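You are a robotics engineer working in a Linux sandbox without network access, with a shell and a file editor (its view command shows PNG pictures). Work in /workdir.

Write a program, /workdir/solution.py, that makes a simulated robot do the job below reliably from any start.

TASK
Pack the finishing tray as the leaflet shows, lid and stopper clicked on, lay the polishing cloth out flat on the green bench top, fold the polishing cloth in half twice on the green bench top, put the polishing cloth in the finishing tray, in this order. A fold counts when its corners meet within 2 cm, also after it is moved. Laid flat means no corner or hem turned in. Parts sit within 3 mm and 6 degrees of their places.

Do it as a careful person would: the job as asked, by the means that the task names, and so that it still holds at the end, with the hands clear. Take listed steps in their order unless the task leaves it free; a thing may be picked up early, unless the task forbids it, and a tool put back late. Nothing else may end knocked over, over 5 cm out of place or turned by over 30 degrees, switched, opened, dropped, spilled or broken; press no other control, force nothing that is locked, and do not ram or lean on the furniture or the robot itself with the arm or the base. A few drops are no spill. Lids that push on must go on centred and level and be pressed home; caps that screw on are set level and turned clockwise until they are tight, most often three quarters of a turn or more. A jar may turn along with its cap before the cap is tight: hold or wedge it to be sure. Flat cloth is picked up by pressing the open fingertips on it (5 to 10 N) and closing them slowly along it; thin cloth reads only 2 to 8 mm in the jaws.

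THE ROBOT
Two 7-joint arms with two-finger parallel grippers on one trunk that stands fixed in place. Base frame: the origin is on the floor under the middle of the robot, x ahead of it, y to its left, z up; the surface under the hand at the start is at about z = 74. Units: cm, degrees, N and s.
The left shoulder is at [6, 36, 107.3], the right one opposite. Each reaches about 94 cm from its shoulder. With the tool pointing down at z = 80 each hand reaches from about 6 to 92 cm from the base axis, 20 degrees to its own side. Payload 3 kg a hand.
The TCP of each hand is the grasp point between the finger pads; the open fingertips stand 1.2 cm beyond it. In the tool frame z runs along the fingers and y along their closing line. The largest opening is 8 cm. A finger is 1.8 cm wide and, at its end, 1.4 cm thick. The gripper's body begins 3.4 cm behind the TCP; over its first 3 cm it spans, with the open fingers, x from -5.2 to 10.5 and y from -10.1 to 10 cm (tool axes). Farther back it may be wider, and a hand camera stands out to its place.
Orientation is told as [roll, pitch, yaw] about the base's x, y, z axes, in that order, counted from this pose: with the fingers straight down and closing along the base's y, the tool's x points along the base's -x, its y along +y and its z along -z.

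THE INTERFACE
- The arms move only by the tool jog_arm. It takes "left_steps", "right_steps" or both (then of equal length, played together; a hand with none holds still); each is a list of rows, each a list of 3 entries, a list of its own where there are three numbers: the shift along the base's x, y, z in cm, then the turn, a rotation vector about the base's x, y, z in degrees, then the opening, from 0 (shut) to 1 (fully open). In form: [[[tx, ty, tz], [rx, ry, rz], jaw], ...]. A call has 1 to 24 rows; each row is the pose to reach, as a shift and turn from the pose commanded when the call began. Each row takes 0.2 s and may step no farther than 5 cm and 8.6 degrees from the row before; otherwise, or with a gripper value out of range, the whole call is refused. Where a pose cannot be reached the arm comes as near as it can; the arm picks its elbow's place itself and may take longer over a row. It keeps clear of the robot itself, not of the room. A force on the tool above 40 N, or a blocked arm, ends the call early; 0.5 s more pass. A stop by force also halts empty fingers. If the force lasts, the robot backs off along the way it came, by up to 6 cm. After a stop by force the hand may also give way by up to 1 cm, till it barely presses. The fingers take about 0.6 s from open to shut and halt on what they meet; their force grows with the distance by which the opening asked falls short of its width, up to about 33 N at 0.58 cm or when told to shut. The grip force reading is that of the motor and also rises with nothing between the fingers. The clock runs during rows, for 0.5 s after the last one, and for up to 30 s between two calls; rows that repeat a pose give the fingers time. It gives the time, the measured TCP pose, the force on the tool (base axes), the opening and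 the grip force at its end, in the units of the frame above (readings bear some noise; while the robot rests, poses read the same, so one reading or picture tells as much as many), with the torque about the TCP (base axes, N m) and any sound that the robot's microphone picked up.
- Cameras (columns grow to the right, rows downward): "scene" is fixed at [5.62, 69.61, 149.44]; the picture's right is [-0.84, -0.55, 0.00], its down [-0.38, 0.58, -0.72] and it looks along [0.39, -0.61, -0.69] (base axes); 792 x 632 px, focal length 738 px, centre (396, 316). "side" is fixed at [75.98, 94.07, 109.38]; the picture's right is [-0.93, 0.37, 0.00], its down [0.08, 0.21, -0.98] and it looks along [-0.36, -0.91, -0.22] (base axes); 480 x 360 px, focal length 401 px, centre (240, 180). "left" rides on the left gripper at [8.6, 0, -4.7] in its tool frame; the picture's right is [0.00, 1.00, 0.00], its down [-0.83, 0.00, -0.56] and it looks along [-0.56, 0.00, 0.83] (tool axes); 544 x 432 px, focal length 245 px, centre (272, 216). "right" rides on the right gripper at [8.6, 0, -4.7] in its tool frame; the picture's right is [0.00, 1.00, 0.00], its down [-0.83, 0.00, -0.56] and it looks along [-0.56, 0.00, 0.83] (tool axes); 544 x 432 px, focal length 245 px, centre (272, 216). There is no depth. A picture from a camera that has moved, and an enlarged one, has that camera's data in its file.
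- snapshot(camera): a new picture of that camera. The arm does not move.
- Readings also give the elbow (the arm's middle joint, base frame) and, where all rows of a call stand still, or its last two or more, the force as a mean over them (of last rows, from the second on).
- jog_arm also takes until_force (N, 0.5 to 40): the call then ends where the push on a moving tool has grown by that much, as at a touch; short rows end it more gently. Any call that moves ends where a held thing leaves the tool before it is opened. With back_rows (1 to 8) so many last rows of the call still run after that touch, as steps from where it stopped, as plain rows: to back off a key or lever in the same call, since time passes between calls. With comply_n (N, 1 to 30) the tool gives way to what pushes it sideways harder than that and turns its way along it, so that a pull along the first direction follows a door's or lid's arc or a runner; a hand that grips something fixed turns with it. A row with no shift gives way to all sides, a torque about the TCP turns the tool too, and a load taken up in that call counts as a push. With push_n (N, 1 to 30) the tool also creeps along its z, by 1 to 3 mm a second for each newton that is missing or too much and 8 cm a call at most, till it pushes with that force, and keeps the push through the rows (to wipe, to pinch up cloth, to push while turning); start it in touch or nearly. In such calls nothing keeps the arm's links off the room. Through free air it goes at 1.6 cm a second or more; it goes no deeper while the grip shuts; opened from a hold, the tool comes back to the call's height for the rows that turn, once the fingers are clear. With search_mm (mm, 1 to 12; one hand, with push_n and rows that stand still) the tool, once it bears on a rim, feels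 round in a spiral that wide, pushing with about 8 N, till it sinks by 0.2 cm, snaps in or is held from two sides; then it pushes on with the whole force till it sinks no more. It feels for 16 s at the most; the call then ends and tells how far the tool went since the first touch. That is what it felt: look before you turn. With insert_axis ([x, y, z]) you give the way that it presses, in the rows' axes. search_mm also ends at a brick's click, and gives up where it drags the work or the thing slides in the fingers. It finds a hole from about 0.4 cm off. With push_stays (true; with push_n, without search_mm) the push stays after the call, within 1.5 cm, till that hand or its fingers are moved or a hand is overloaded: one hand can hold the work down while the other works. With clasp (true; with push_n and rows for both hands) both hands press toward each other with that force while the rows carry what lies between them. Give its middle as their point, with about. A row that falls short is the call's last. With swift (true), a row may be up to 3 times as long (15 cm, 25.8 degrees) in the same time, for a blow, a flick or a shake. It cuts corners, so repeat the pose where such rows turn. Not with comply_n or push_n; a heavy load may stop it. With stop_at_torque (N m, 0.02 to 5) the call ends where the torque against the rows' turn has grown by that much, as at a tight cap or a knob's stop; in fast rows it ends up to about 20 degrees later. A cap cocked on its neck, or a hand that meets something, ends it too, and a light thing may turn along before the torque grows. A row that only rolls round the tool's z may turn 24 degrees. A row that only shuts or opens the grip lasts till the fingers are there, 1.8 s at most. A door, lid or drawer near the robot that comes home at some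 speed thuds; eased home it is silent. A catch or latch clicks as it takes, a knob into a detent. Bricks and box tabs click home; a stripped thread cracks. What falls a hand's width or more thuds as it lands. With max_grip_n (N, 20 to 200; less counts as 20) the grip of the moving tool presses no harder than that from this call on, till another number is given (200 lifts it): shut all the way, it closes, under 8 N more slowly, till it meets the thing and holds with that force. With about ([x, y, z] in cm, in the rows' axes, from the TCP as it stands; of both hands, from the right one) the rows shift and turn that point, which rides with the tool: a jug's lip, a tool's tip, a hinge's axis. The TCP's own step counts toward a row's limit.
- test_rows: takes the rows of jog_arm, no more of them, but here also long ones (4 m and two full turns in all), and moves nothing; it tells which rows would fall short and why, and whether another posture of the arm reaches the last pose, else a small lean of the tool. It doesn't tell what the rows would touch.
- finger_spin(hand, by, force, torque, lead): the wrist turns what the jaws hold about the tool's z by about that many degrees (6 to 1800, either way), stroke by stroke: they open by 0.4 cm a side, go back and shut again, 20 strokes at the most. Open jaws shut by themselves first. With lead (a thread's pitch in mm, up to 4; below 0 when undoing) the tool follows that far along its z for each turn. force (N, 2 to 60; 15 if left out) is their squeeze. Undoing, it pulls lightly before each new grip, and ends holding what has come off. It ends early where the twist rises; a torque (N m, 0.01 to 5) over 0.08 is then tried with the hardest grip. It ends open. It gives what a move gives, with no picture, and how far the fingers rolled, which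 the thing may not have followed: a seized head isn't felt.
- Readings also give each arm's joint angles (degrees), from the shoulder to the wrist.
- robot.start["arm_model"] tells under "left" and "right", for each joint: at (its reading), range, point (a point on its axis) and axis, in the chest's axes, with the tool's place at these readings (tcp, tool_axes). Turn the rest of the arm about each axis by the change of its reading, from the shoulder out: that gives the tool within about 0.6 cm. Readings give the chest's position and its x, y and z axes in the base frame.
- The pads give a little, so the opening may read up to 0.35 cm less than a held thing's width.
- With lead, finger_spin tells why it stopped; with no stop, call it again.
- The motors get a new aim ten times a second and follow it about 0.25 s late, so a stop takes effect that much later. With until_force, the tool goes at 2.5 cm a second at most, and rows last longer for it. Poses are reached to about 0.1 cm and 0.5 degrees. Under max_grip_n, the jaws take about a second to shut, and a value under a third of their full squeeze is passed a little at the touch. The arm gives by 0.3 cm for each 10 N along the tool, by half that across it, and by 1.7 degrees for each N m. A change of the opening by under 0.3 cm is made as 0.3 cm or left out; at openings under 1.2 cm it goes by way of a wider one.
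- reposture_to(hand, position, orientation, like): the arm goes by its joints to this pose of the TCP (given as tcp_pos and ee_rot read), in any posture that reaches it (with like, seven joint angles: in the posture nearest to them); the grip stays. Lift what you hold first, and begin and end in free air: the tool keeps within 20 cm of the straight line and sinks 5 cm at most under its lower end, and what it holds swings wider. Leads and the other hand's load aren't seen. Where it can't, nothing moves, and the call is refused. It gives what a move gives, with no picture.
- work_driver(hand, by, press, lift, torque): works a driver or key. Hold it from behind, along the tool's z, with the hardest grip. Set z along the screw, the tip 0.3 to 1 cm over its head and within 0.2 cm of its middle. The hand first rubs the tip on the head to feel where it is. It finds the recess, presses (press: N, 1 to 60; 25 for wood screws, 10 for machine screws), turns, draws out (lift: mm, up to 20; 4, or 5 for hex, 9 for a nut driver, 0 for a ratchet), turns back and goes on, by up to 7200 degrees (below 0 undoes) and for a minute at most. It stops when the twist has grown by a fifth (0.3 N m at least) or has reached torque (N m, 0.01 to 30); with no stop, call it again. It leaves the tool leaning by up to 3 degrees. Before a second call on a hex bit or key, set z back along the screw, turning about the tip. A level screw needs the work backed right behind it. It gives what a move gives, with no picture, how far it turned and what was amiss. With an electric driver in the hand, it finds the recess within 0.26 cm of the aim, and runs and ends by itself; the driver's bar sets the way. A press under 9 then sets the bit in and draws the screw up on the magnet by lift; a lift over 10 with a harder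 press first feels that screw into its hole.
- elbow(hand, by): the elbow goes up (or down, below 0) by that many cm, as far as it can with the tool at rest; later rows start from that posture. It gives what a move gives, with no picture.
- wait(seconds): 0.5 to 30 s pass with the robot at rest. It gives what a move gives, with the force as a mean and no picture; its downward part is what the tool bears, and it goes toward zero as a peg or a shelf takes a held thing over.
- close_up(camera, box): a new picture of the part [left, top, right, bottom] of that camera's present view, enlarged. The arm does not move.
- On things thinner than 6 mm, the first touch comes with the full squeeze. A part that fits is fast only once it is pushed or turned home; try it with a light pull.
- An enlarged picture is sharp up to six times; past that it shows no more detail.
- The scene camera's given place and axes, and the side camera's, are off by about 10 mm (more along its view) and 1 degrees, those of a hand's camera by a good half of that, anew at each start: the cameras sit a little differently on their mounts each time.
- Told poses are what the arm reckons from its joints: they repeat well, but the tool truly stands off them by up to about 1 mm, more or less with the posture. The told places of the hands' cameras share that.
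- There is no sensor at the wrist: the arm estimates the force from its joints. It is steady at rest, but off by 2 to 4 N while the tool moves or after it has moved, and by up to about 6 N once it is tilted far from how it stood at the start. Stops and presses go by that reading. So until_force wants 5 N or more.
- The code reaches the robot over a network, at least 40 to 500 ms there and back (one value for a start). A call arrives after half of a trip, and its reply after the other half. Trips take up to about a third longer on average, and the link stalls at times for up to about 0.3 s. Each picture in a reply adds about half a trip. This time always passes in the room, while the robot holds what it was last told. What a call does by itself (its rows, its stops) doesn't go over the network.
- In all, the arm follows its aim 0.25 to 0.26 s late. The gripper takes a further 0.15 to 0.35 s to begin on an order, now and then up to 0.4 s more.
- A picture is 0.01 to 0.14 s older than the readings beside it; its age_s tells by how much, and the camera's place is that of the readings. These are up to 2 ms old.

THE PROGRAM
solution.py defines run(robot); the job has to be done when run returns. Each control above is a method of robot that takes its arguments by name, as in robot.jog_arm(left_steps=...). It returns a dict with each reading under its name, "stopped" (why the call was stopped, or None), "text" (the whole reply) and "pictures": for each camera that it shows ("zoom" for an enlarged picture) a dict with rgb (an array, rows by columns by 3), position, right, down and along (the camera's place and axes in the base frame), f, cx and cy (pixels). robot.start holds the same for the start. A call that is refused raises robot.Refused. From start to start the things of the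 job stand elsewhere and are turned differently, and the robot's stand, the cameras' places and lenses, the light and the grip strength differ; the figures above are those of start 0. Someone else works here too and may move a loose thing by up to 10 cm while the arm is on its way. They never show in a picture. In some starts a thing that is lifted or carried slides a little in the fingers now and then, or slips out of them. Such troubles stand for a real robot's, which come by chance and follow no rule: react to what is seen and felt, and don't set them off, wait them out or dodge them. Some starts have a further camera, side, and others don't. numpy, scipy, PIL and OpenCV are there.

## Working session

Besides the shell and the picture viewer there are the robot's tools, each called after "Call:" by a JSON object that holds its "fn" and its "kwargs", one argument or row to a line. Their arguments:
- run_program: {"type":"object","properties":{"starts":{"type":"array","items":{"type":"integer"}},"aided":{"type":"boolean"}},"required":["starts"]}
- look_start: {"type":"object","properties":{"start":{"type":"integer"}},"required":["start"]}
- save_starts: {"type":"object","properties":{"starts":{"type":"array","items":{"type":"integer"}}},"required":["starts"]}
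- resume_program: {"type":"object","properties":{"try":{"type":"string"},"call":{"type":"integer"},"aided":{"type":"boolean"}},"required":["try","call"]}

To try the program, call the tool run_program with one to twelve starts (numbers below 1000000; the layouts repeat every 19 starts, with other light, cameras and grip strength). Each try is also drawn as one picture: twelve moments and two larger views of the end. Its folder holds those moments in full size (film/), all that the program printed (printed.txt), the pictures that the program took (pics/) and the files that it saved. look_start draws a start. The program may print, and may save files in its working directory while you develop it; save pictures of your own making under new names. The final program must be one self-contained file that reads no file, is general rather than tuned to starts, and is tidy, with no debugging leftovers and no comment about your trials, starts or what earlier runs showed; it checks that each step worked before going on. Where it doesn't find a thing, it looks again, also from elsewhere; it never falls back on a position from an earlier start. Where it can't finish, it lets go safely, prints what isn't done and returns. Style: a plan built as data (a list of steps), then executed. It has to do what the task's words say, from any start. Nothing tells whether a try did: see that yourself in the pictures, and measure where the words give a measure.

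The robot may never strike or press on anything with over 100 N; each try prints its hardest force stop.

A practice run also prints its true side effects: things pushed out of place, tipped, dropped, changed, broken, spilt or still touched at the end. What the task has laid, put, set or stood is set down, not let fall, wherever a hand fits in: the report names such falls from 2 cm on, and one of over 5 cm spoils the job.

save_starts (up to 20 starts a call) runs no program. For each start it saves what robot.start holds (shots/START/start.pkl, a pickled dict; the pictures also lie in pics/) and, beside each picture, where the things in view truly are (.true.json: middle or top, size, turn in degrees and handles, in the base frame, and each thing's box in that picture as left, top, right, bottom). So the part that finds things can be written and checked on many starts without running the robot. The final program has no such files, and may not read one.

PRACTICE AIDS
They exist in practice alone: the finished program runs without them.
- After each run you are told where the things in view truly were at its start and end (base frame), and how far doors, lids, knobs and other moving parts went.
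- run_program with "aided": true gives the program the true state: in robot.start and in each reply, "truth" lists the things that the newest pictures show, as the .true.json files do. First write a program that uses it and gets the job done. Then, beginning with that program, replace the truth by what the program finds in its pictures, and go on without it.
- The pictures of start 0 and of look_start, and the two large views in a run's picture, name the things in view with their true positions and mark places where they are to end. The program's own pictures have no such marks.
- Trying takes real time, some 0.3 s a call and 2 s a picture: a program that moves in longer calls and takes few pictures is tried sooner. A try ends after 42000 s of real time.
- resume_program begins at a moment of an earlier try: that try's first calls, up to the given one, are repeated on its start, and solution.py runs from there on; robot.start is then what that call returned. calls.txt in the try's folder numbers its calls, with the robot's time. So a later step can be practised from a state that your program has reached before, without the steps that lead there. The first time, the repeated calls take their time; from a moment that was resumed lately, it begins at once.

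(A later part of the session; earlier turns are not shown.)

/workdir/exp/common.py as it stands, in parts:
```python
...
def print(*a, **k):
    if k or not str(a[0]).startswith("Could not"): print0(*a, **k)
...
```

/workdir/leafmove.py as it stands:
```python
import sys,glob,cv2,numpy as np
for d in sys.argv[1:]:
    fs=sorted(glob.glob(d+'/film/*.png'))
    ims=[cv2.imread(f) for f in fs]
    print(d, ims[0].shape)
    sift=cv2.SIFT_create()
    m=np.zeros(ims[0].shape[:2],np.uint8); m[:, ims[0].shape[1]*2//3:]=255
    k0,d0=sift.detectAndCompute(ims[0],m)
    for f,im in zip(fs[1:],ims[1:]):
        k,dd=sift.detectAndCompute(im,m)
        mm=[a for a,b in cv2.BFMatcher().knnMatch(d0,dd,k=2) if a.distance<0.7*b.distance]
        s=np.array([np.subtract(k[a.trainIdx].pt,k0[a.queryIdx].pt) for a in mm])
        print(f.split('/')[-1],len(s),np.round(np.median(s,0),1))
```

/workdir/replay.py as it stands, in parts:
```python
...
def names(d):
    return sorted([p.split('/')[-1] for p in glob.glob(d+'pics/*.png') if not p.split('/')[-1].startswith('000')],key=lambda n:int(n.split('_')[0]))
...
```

Call:
{"fn": "run_program", "kwargs": {
  "starts": [2015,2016,2017,2018,2019,2020,2021,2022,2023,2024],
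  "aided": false
}}

```text
start 2015: the program ran to its end; ended at 1433 s after 637 calls; force stops 0; side effects: none; picture: runs/203_start2015/film.png
truly, at the start (base frame, cm): wax tin middle [41.3, 23.8, 76.0], turned 84.0 degrees; teak oil bottle middle [25.4, 25.8, 78.1], turned 57.0 degrees; cork rubbing block middle [39.0, -2.0, 75.8], turned -123.0 degrees; wax tin lid middle [26.8, 16.2, 74.6], turned -153.0 degrees; bottle stopper middle [43.8, 13.6, 75.2], turned -78.0 degrees; polishing cloth middle [61.5, 20.0, 76.1], its own corners [[58.6, 26.5, 74.1], [51.3, 20.2, 74.1], [69.9, 16.6, 74.1], [68.8, 29.0, 74.4]], 24% lying open; green bench top top [53.5, -10.0, 74.0], turned -90.0 degrees; finishing tray top [38.5, -43.0, 74.6], turned -90.0 degrees; leaflet middle [69.6, -12.4, 87.3], turned -93.0 degrees
truly, at the end (base frame, cm): wax tin middle [53.2, -35.4, 77.2], turned 116.0 degrees; teak oil bottle middle [53.2, -43.3, 79.3], turned 4.0 degrees; cork rubbing block middle [53.1, -50.7, 77.0], turned -90.0 degrees; wax tin lid middle [53.2, -35.4, 79.0], turned 119.0 degrees; bottle stopper middle [53.2, -43.3, 83.4], turned 99.0 degrees; polishing cloth middle [38.6, -42.6, 74.9], its own corners [[30.6, -35.2, 74.7], [31.0, -34.9, 75.1], [30.6, -34.6, 75.3], [30.7, -34.9, 75.3]], 25% lying open; green bench top top [53.5, -10.0, 74.0], turned -90.0 degrees; finishing tray top [38.5, -43.0, 74.6], turned -90.0 degrees; finishing tray middle [42.0, -43.0, 75.4], turned -90.0 degrees; water bottle middle [41.0, 87.5, 105.4], turned 0.0 degrees; leaflet middle [69.7, -12.4, 87.3], turned -93.0 degrees; double groove rail middle [51.0, -75.5, 75.1], turned 0.0 degrees; double groove rail middle [44.0, -75.5, 75.1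], turned 0.0 degrees; single groove rail middle [37.0, -75.5, 75.1], turned 0.0 degrees
Could not pack the bottle stopper: the bottle stopper left the fingers
Could not pack the bottle stopper: the bottle stopper slid in the fingers
The job is done.

start 2016: the program ran to its end; ended at 920 s after 433 calls; force stops 0; side effects: none; picture: runs/203_start2016/film.png
truly, at the start (base frame, cm): wax tin middle [40.1, 36.7, 76.0], turned -25.0 degrees; teak oil bottle middle [66.0, 49.0, 78.1], turned 96.0 degrees; cork rubbing block middle [61.5, 20.6, 75.8], turned 120.0 degrees; wax tin lid middle [49.4, 39.3, 74.6], turned -59.0 degrees; bottle stopper middle [46.3, 15.9, 75.2], turned -52.0 degrees; polishing cloth middle [70.7, 36.4, 75.8], its own corners [[63.7, 42.3, 74.1], [58.7, 35.1, 75.8], [78.6, 32.0, 74.0], [72.4, 45.9, 74.1]], 24% lying open; green bench top top [63.5, 5.0, 74.0], turned -90.0 degrees; finishing tray top [48.5, -28.0, 74.6], turned -90.0 degrees; finishing tray middle [52.0, -28.0, 75.4], turned -90.0 degrees; leaflet middle [82.1, 0.1, 87.3], turned -89.0 degrees
truly, at the end (base frame, cm): wax tin middle [63.1, -20.3, 77.2], turned -78.0 degrees; teak oil bottle middle [63.2, -28.2, 79.3], turned 103.0 degrees; cork rubbing block middle [63.2, -35.7, 77.0], turned -89.0 degrees; wax tin lid middle [63.1, -20.3, 79.0], turned -116.0 degrees; bottle stopper middle [63.2, -28.2, 83.4], turned -84.0 degrees; polishing cloth middle [49.0, -27.3, 74.9], its own corners [[40.8, -19.4, 74.7], [41.4, -19.3, 75.0], [41.1, -19.1, 74.9], [41.2, -19.5, 74.8]], 27% lying open; green bench top top [63.5, 5.0, 74.0], turned -90.0 degrees; finishing tray top [48.5, -28.0, 74.6], turned -90.0 degrees; finishing tray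 middle [52.0, -28.0, 75.4], turned -90.0 degrees; leaflet middle [82.1, 0.1, 87.3], turned -89.0 degrees; double groove rail middle [61.0, -60.5, 75.1], turned 0.0 degrees; double groove rail middle [54.0, -60.5, 75.1], turned 0.0 degrees; single groove rail middle [47.0, -60.5, 75.1], turned 0.0 degrees
The job is done.

start 2017: the program ran to its end; ended at 1638 s after 708 calls; force stops 0; side effects: none; picture: runs/203_start2017/film.png
truly, at the start (base frame, cm): wax tin middle [41.2, 6.1, 76.0], turned 160.0 degrees; teak oil bottle middle [45.6, 40.6, 78.1], turned 82.0 degrees; cork rubbing block middle [51.9, 17.8, 75.8], turned -124.0 degrees; wax tin lid middle [42.4, 29.3, 74.6], turned 56.0 degrees; bottle stopper middle [53.4, 28.2, 75.2], turned 14.0 degrees; polishing cloth middle [76.8, 24.9, 76.0], its own corners [[70.1, 29.3, 74.1], [67.7, 19.9, 74.3], [84.4, 24.3, 74.2], [84.1, 32.9, 74.7]], 23% lying open; green bench top top [63.5, -5.0, 74.0], turned -90.0 degrees; finishing tray top [48.5, -38.0, 74.6], turned -90.0 degrees; leaflet middle [79.2, -12.7, 87.3], turned -92.0 degrees; finishing tray middle [52.0, -38.0, 75.4], turned -90.0 degrees
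truly, at the end (base frame, cm): wax tin middle [63.3, -30.5, 77.2], turned 130.0 degrees; teak oil bottle middle [63.3, -38.3, 79.3], turned -2.0 degrees; cork rubbing block middle [63.1, -45.7, 77.0], turned -90.0 degrees; wax tin lid middle [63.3, -30.5, 79.0], turned -55.0 degrees; bottle stopper middle [63.3, -38.3, 83.4], turned -24.0 degrees; polishing cloth middle [48.7, -37.5, 74.9], its own corners [[40.8, -29.4, 74.9], [40.6, -29.8, 74.7], [40.6, -29.6, 74.7], [40.7, -29.4, 74.8]], 27% lying open; green bench top top [63.5, -5.0, 74.0], turned -90.0 degrees; finishing tray top [48.5, -38.1, 74.6], turned -90.0 degrees; finishing tray middle [52.0, -38.1, 75.4], turned -90.0 degrees; leaflet middle [79.2, -12.7, 87.3], turned -92.0 degrees; double groove rail middle [61.0, -70.5, 75.1], turned 0.0 degrees; double groove rail middle [54.0, -70.5, 75.1], turned 0.0 degrees; single groove rail middle [47.0, -70.5, 75.1], turned 0.0 degrees
Could not pack the teak oil bottle: the teak oil bottle left the fingers
Could not pack the teak oil bottle: the teak oil bottle left the fingers
The job is done.

start 2018: the program ran to its end; ended at 1698 s after 737 calls; force stops 0; side effects: none; picture: runs/203_start2018/film.png
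truly, at the start (base frame, cm): wax tin middle [46.9, 28.8, 76.0], turned 95.0 degrees; teak oil bottle middle [62.5, 27.2, 78.1], turned 109.0 degrees; cork rubbing block middle [50.4, 2.7, 75.8], turned -119.0 degrees; wax tin lid middle [39.9, 18.5, 74.6], turned -78.0 degrees; bottle stopper middle [55.4, 25.5, 75.2], turned 103.0 degrees; polishing cloth middle [75.5, 12.7, 75.8], its own corners [[68.7, 18.2, 74.1], [64.8, 8.3, 74.3], [86.6, 14.8, 74.3], [83.4, 20.5, 74.1]], 25% lying open; green bench top top [63.5, -15.0, 74.0], turned -90.0 degrees; finishing tray top [48.5, -48.0, 74.6], turned -90.0 degrees; leaflet middle [80.6, -20.0, 87.3], turned -88.0 degrees; finishing tray middle [52.0, -48.0, 75.4], turned -90.0 degrees
truly, at the end (base frame, cm): wax tin middle [63.3, -40.6, 77.2], turned 118.0 degrees; teak oil bottle middle [63.3, -48.6, 79.3], turned 165.0 degrees; cork rubbing block middle [63.1, -55.9, 77.0], turned -90.0 degrees; wax tin lid middle [63.3, -40.6, 79.0], turned -115.0 degrees; bottle stopper middle [63.3, -48.6, 83.4], turned 73.0 degrees; polishing cloth middle [49.1, -47.8, 74.9], its own corners [[41.2, -39.5, 75.1], [41.5, -39.9, 74.7], [41.7, -39.9, 74.9], [41.3, -39.7, 75.0]], 26% lying open; green bench top top [63.5, -15.0, 74.0], turned -90.0 degrees; finishing tray top [48.5, -48.1, 74.6], turned -90.0 degrees; lid middle [51.0, 82.5, 115.8], turned 0.0 degrees; finishing tray middle [52.0, -48.1, 75.4], turned -90.0 degrees; water bottle middle [51.0, 82.5, 105.4], turned 0.0 degrees; box of wood screws middle [34.0, 82.5, 97.4], turned 0.0 degrees; wood stain tin middle [18.0, 82.5, 100.7], turned 0.0 degrees; leaflet middle [80.6, -20.0, 87.3], turned -88.0 degrees; double groove rail middle [61.0, -80.5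, 75.1], turned 0.0 degrees; double groove rail middle [54.0, -80.5, 75.1], turned 0.0 degrees
Could not pack the teak oil bottle: the teak oil bottle left the fingers
Could not pack the teak oil bottle: the teak oil bottle slid in the fingers
Could not let go: the teak oil bottle left the fingers
Could not pack the teak oil bottle: the teak oil bottle slid in the fingers
The job is done.

start 2019: the program ran to its end; ended at 1446 s after 713 calls; force stops 0; side effects: none; picture: runs/203_start2019/film.png
truly, at the start (base frame, cm): wax tin middle [39.2, 30.2, 76.0], turned 126.0 degrees; teak oil bottle middle [44.2, 38.5, 78.1], turned -37.0 degrees; cork rubbing block middle [60.6, 13.8, 75.8], turned -179.0 degrees; wax tin lid middle [46.0, 6.1, 74.6], turned 65.0 degrees; bottle stopper middle [51.8, 19.8, 75.2], turned -144.0 degrees; polishing cloth middle [70.0, 27.8, 75.9], its own corners [[64.5, 33.4, 74.1], [60.4, 22.6, 74.3], [79.7, 29.7, 74.1], [71.3, 38.3, 74.1]], 23% lying open; green bench top top [63.5, -5.0, 74.0], turned -90.0 degrees; finishing tray top [48.5, -38.0, 74.6], turned -90.0 degrees; leaflet middle [79.3, -15.7, 87.3], turned -88.0 degrees; finishing tray middle [52.0, -38.0, 75.4], turned -90.0 degrees
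truly, at the end (base frame, cm): wax tin middle [63.3, -30.5, 77.2], turned 82.0 degrees; teak oil bottle middle [63.1, -38.3, 79.3], turned -88.0 degrees; cork rubbing block middle [63.1, -45.6, 77.0], turned 90.0 degrees; wax tin lid middle [63.3, -30.5, 79.0], turned 32.0 degrees; bottle stopper middle [63.1, -38.3, 83.4], turned -174.0 degrees; polishing cloth middle [48.4, -37.5, 74.9], its own corners [[40.1, -30.0, 74.7], [40.1, -29.9, 74.8], [40.0, -29.7, 74.7], [40.8, -29.8, 74.7]], 26% lying open; green bench top top [63.5, -5.0, 74.0], turned -90.0 degrees; finishing tray top [48.5, -38.0, 74.6], turned -90.0 degrees; finishing tray middle [52.0, -38.0, 75.4], turned -90.0 degrees; leaflet middle [79.3, -15.7, 87.3], turned -88.0 degrees; water bottle middle [51.0, 92.5, 105.4], turned 0.0 degrees; box of wood screws middle [34.0, 92.5, 97.4], turned 0.0 degrees; double groove rail middle [61.0, -70.5, 75.1], turned 0.0 degrees; double groove rail middle [54.0, -70.5, 75.1], turned 0.0 degrees; wood stain tin middle [18.0, 92.5, 100.7], turned 0.0 degrees; single groove rail middle [47.0, -70.5, 75.1], turned 0.0 degrees
Could not pack the wax tin lid: the wax tin lid left the fingers
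Could not fold the cloth in half again: the cloth's corners do not meet
The job is done.

start 2020: the program ran to its end; ended at 2030 s after 871 calls; force stops 1, the hardest at 52 N; side effects: none; picture: runs/203_start2020/film.png
truly, at the start (base frame, cm): wax tin middle [42.0, 30.2, 76.0], turned -71.0 degrees; teak oil bottle middle [41.4, 37.8, 78.1], turned 163.0 degrees; cork rubbing block middle [36.2, 15.8, 75.8], turned 59.0 degrees; wax tin lid middle [27.3, 20.9, 74.6], turned -173.0 degrees; bottle stopper middle [34.4, -0.6, 75.2], turned -55.0 degrees; polishing cloth middle [62.4, 24.0, 75.8], its own corners [[57.7, 31.0, 74.1], [51.3, 23.2, 76.1], [71.3, 23.7, 74.1], [70.9, 31.0, 74.1]], 27% lying open; green bench top top [53.5, -5.0, 74.0], turned -90.0 degrees; finishing tray top [38.5, -38.0, 74.6], turned -90.0 degrees; leaflet middle [70.4, -11.2, 87.3], turned -85.0 degrees; finishing tray middle [42.0, -38.0, 75.4], turned -90.0 degrees
truly, at the end (base frame, cm): wax tin middle [53.1, -30.9, 77.2], turned -9.0 degrees; teak oil bottle middle [53.1, -38.6, 79.3], turned 114.0 degrees; cork rubbing block middle [52.9, -46.0, 77.0], turned 89.0 degrees; wax tin lid middle [53.1, -30.9, 79.0], turned 116.0 degrees; bottle stopper middle [53.1, -38.6, 83.4], turned -87.0 degrees; polishing cloth middle [38.6, -37.5, 74.9], its own corners [[30.4, -30.0, 74.7], [30.8, -29.6, 75.2], [30.3, -29.4, 75.1], [31.4, -29.5, 74.7]], 26% lying open; green bench top top [53.5, -5.0, 74.0], turned -90.0 degrees; finishing tray top [38.4, -38.1, 74.6], turned -91.0 degrees; finishing tray middle [41.9, -38.2, 75.4], turned -91.0 degrees; water bottle middle [41.0, 92.5, 105.4], turned 0.0 degrees; leaflet middle [70.4, -11.2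, 87.3], turned -85.0 degrees; double groove rail middle [51.0, -70.5, 75.1], turned 0.0 degrees; double groove rail middle [44.0, -70.5, 75.1], turned 0.0 degrees; single groove rail middle [37.0, -70.5, 75.1], turned 0.0 degrees
Could not pack the cork rubbing block: the cork rubbing block left the fingers
The job is done.

start 2021: the program ran to its end; ended at 1132 s after 517 calls; force stops 1, the hardest at 50 N; side effects: none; picture: runs/203_start2021/film.png
truly, at the start (base frame, cm): wax tin middle [29.3, -3.5, 76.0], turned -31.0 degrees; teak oil bottle middle [46.2, 30.6, 78.1], turned -26.0 degrees; cork rubbing block middle [35.7, 16.3, 75.8], turned -70.0 degrees; wax tin lid middle [26.8, 17.4, 74.6], turned 5.0 degrees; bottle stopper middle [38.8, -3.5, 75.2], turned 30.0 degrees; polishing cloth middle [60.0, 20.0, 75.9], its own corners [[54.3, 25.5, 74.1], [48.6, 17.0, 74.4], [67.7, 13.7, 74.1], [64.4, 28.4, 74.1]], 25% lying open; green bench top top [48.5, -10.0, 74.0], turned -90.0 degrees; finishing tray top [33.5, -43.0, 74.6], turned -90.0 degrees; leaflet middle [66.1, -18.1, 87.3], turned -93.0 degrees; finishing tray middle [37.0, -43.0, 75.4], turned -90.0 degrees
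truly, at the end (base frame, cm): wax tin middle [47.9, -35.7, 77.2], turned -40.0 degrees; teak oil bottle middle [47.7, -43.5, 79.3], turned -71.0 degrees; cork rubbing block middle [47.6, -51.0, 77.0], turned -91.0 degrees; wax tin lid middle [47.9, -35.7, 79.0], turned 7.0 degrees; bottle stopper middle [47.7, -43.5, 83.4], turned -6.0 degrees; polishing cloth middle [33.2, -42.3, 74.9], its own corners [[25.4, -34.6, 74.9], [25.9, -34.4, 75.4], [25.0, -34.8, 74.7], [25.4, -34.6, 74.8]], 27% lying open; green bench top top [48.5, -10.0, 74.0], turned -90.0 degrees; finishing tray top [33.1, -43.0, 74.6], turned -91.0 degrees; finishing tray middle [36.6, -43.1, 75.4], turned -91.0 degrees; leaflet middle [67.6, -17.7, 87.3], turned -96.0 degrees; double groove rail middle [46.0, -75.5, 75.1], turned 0.0 degrees; double groove rail middle [39.0, -75.5, 75.1], turned 0.0 degrees; single groove rail middle [32.0, -75.5, 75.1], turned 0.0 degrees
The job is done.

start 2022: the program ran to its end; ended at 735 s after 350 calls; force stops 0; side effects: none; picture: runs/203_start2022/film.png
truly, at the start (base frame, cm): wax tin middle [36.8, -3.3, 76.0], turned -159.0 degrees; teak oil bottle middle [38.7, 8.9, 78.1], turned -121.0 degrees; cork rubbing block middle [46.9, 9.8, 75.8], turned 96.0 degrees; wax tin lid middle [31.6, 19.7, 74.6], turned -105.0 degrees; bottle stopper middle [47.7, 16.9, 75.2], turned -2.0 degrees; polishing cloth middle [68.0, 18.8, 75.9], its own corners [[63.3, 26.2, 74.1], [57.4, 18.8, 75.1], [77.2, 16.1, 74.1], [75.6, 26.0, 74.1]], 25% lying open; green bench top top [58.5, -15.0, 74.0], turned -90.0 degrees; finishing tray top [43.5, -48.0, 74.6], turned -90.0 degrees; leaflet middle [74.7, -19.3, 87.3], turned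 -93.0 degrees; finishing tray middle [47.0, -48.0, 75.4], turned -90.0 degrees
truly, at the end (base frame, cm): wax tin middle [58.2, -40.4, 77.2], turned 172.0 degrees; teak oil bottle middle [58.2, -48.3, 79.3], turned -156.0 degrees; cork rubbing block middle [58.1, -55.7, 77.0], turned 90.0 degrees; wax tin lid middle [58.2, -40.4, 79.0], turned -179.0 degrees; bottle stopper middle [58.2, -48.3, 83.4], turned -64.0 degrees; polishing cloth middle [43.6, -47.5, 74.9], its own corners [[35.6, -39.8, 74.7], [35.7, -39.7, 74.7], [35.6, -39.3, 74.8], [35.8, -39.5, 75.0]], 26% lying open; green bench top top [58.5, -15.0, 74.0], turned -90.0 degrees; finishing tray top [43.5, -48.0, 74.6], turned -90.0 degrees; finishing tray middle [47.0, -48.0, 75.4], turned -90.0 degrees; leaflet middle [74.7, -19.3, 87.3], turned -93.0 degrees; double groove rail middle [56.0, -80.5, 75.1], turned 0.0 degrees; double groove rail middle [49.0, -80.5, 75.1], turned 0.0 degrees; single groove rail middle [42.0, -80.5, 75.1], turned 0.0 degrees
The job is done.

start 2023: the program ran to its end; ended at 4106 s after 1891 calls; force stops 9, the hardest at 60 N; side effects: none; picture: runs/203_start2023/film.png
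truly, at the start (base frame, cm): wax tin middle [28.3, 30.2, 76.0], turned 157.0 degrees; teak oil bottle middle [38.7, 27.4, 78.1], turned 94.0 degrees; cork rubbing block middle [45.3, 40.1, 75.8], turned 45.0 degrees; wax tin lid middle [39.0, 7.1, 74.6], turned 135.0 degrees; bottle stopper middle [43.7, 30.6, 75.2], turned 179.0 degrees; polishing cloth middle [64.7, 28.2, 75.8], its own corners [[58.7, 34.5, 74.1], [53.0, 25.5, 74.3], [73.7, 25.6, 74.1], [68.7, 37.8, 74.1]], 30% lying open; green bench top top [53.5, -5.0, 74.0], turned -90.0 degrees; finishing tray top [38.5, -38.0, 74.6], turned -90.0 degrees; leaflet middle [70.1, -8.0, 87.3], turned -85.0 degrees; finishing tray middle [42.0, -38.0, 75.4], turned -90.0 degrees
truly, at the end (base frame, cm): wax tin middle [53.2, -30.4, 77.2], turned 135.0 degrees; teak oil bottle middle [53.2, -38.2, 79.3], turned 51.0 degrees; cork rubbing block middle [53.2, -45.6, 77.0], turned 90.0 degrees; wax tin lid middle [53.2, -30.4, 79.0], turned 102.0 degrees; bottle stopper middle [53.2, -38.2, 83.4], turned -151.0 degrees; polishing cloth middle [38.8, -37.6, 74.9], its own corners [[30.6, -30.3, 74.8], [31.2, -30.1, 74.8], [30.5, -29.6, 74.9], [30.5, -30.3, 75.0]], 27% lying open; green bench top top [53.5, -5.0, 74.0], turned -90.0 degrees; finishing tray top [38.5, -38.0, 74.6], turned -90.0 degrees; finishing tray middle [42.0, -38.0, 75.4], turned -90.0 degrees; lid middle [41.0, 92.5, 115.8], turned 0.0 degrees; water bottle middle [41.0, 92.5, 105.4], turned 0.0 degrees; leaflet middle [70.1, -8.0, 87.3], turned -85.0 degrees; double groove rail middle [51.0, -70.5, 75.1], turned 0.0 degrees; double groove rail middle [44.0, -70.5, 75.1], turned 0.0 degrees; single groove rail middle [37.0, -70.5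, 75.1], turned 0.0 degrees
Could not lay the cloth out flat: the cloth does not lie flat
Could not fold the cloth in half again: the cloth's corners do not meet
The job is done.

start 2024: the program ran to its end; ended at 1152 s after 530 calls; force stops 0; side effects: none; picture: runs/203_start2024/film.png
truly, at the start (base frame, cm): wax tin middle [36.2, 40.7, 76.0], turned 96.0 degrees; teak oil bottle middle [27.4, 34.9, 78.1], turned 171.0 degrees; cork rubbing block middle [33.9, 2.5, 75.8], turned 162.0 degrees; wax tin lid middle [37.2, 13.6, 74.6], turned -70.0 degrees; bottle stopper middle [27.2, 15.5, 75.2], turned 50.0 degrees; polishing cloth middle [64.7, 24.9, 76.0], its own corners [[59.7, 30.5, 74.1], [53.0, 23.3, 74.5], [71.5, 25.0, 74.1], [72.9, 33.8, 74.1]], 25% lying open; green bench top top [53.5, -5.0, 74.0], turned -90.0 degrees; finishing tray top [38.5, -38.0, 74.6], turned -90.0 degrees; leaflet middle [72.4, -13.3, 87.3], turned -92.0 degrees; finishing tray middle [42.0, -38.0, 75.4], turned -90.0 degrees
truly, at the end (base frame, cm): wax tin middle [53.4, -30.8, 77.2], turned 78.0 degrees; teak oil bottle middle [53.2, -38.4, 79.3], turned 127.0 degrees; cork rubbing block middle [53.0, -45.9, 77.0], turned -91.0 degrees; wax tin lid middle [53.4, -30.8, 79.0], turned -97.0 degrees; bottle stopper middle [53.2, -38.4, 83.4], turned 1.0 degrees; polishing cloth middle [38.8, -37.0, 74.9], its own corners [[31.0, -29.2, 74.7], [31.2, -28.9, 74.7], [31.0, -28.8, 74.8], [31.4, -28.7, 74.9]], 26% lying open; green bench top top [53.5, -5.0, 74.0], turned -90.0 degrees; finishing tray top [38.6, -37.9, 74.6], turned -91.0 degrees; finishing tray middle [42.1, -38.0, 75.4], turned -91.0 degrees; leaflet middle [72.4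, -13.3, 87.3], turned -92.0 degrees; double groove rail middle [51.0, -70.5, 75.1], turned 0.0 degrees; double groove rail middle [44.0, -70.5, 75.1], turned 0.0 degrees; single groove rail middle [37.0, -70.5, 75.1], turned 0.0 degrees
The job is done.
```

```bash
cd /workdir && cat > m.py <<'E'
import cv2,numpy as np,itertools
C={2015:[[30.6,-35.2,74.7],[31.0,-34.9,75.1],[30.6,-34.6,75.3],[30.7,-34.9,75.3]],
2016:[[40.8,-19.4,74.7],[41.4,-19.3,75.0],[41.1,-19.1,74.9],[41.2,-19.5,74.8]],
2017:[[40.8,-29.4,74.9],[40.6,-29.8,74.7],[40.6,-29.6,74.7],[40.7,-29.4,74.8]],
2018:[[41.2,-39.5,75.1],[41.5,-39.9,74.7],[41.7,-39.9,74.9],[41.3,-39.7,75.0]],
2019:[[40.1,-30.0,74.7],[40.1,-29.9,74.8],[40.0,-29.7,74.7],[40.8,-29.8,74.7]],
2020:[[30.4,-30.0,74.7],[30.8,-29.6,75.2],[30.3,-29.4,75.1],[31.4,-29.5,74.7]],
2021:[[25.4,-34.6,74.9],[25.9,-34.4,75.4],[25.0,-34.8,74.7],[25.4,-34.6,74.8]],
2022:[[35.6,-39.8,74.7],[35.7,-39.7,74.7],[35.6,-39.3,74.8],[35.8,-39.5,75.0]],
2023:[[30.6,-30.3,74.8],[31.2,-30.1,74.8],[30.5,-29.6,74.9],[30.5,-30.3,75.0]],
2024:[[31.0,-29.2,74.7],[31.2,-28.9,74.7],[31.0,-28.8,74.8],[31.4,-28.7,74.9]]}
T=[]
for s,c in C.items():
    print(s,round(max(np.linalg.norm(np.subtract(a,b)) for a,b in itertools.combinations(c,2)),2))
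    im=cv2.imread('runs/203_start%d/film.png'%s)[600:900,810:1110].copy(); cv2.putText(im,str(s),(5,290),0,0.8,(0,0,255),2); T.append(im)
cv2.imwrite('v/ends203.png',np.vstack([np.hstack(T[:5]),np.hstack(T[5:])]))
from replay import names
d='runs/203_start2023/'; N=names(d)
looks=[N[i] for i in range(len(N)-3) if [n.split('_')[1] for n in N[i:i+4]]==['left.png','right.png']*2 and int(N[i].split('_')[0])>100 and int(N[i+2].split('_')[0])-int(N[i].split('_')[0])<6]
print(len(looks),looks)
T=[]
for n in looks[:72]:
    im=cv2.resize(cv2.imread(d+'pics/'+n)[0:300,0:330],(176,160),interpolation=cv2.INTER_AREA); cv2.putText(im,n.split('_')[0],(2,14),0,0.5,(255,255,255),1); T.append(im)
T+=[T[0]*0]*(-len(T)%9)
cv2.imwrite('v/looks2023.png',np.vstack([np.hstack(T[i:i+9]) for i in range(0,len(T),9)]))
E
./py m.py; ./py leafmove.py runs/203_start2021
```

```text
2015 0.85
2016 0.68
2017 0.49
2018 0.67
2019 0.81
2020 1.17
2021 1.21
2022 0.51
2023 0.87
2024 0.67
87 ['188_left.png', '242_left.png', '262_left.png', '290_left.png', '317_left.png', '332_left.png', '347_left.png', '363_left.png', '379_left.png', '395_left.png', '410_left.png', '426_left.png', '442_left.png', '469_left.png', '485_left.png', '502_left.png', '529_left.png', '543_left.png', '557_left.png', '572_left.png', '598_left.png', '626_left.png', '642_left.png', '657_left.png', '673_left.png', '688_left.png', '702_left.png', '716_left.png', '731_left.png', '758_left.png', '773_left.png', '787_left.png', '813_left.png', '827_left.png', '845_left.png', '860_left.png', '885_left.png', '912_left.png', '926_left.png', '940_left.png', '956_left.png', '971_left.png', '985_left.png', '999_left.png', '1024_left.png', '1053_left.png', '1079_left.png', '1105_left.png', '1124_left.png', '1150_left.png', '1168_left.png', '1192_left.png',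 '1210_left.png', '1236_left.png', '1262_left.png', '1279_left.png', '1300_left.png', '1326_left.png', '1352_left.png', '1377_left.png', '1396_left.png', '1421_left.png', '1447_left.png', '1464_left.png', '1490_left.png', '1514_left.png', '1528_left.png', '1543_left.png', '1563_left.png', '1594_left.png', '1603_left.png', '1628_left.png', '1654_left.png', '1669_left.png', '1694_left.png', '1712_left.png', '1728_left.png', '1753_left.png', '1771_left.png', '1798_left.png', '1815_left.png', '1839_left.png', '1865_left.png', '1879_left.png', '1893_left.png', '1912_left.png', '1948_left.png']
runs/203_start2021 (400, 640, 3)
01_46s.png 82 [-0. -0.]
02_91s.png 67 [ 0. -0.]
03_138s.png 71 [ 0. -0.]
04_212s.png 35 [0.  0.1]
05_272s.png 70 [ 0. -0.]
06_380s.png 32 [-0. -0.]
07_473s.png 68 [ 0. -0.]
08_655s.png 67 [-0. -0.]
09_903s.png 68 [ 0.3 -1.4]
10_1007s.png 74 [ 0.4 -1.7]
11_1132s.png 54 [0. 0.]
```

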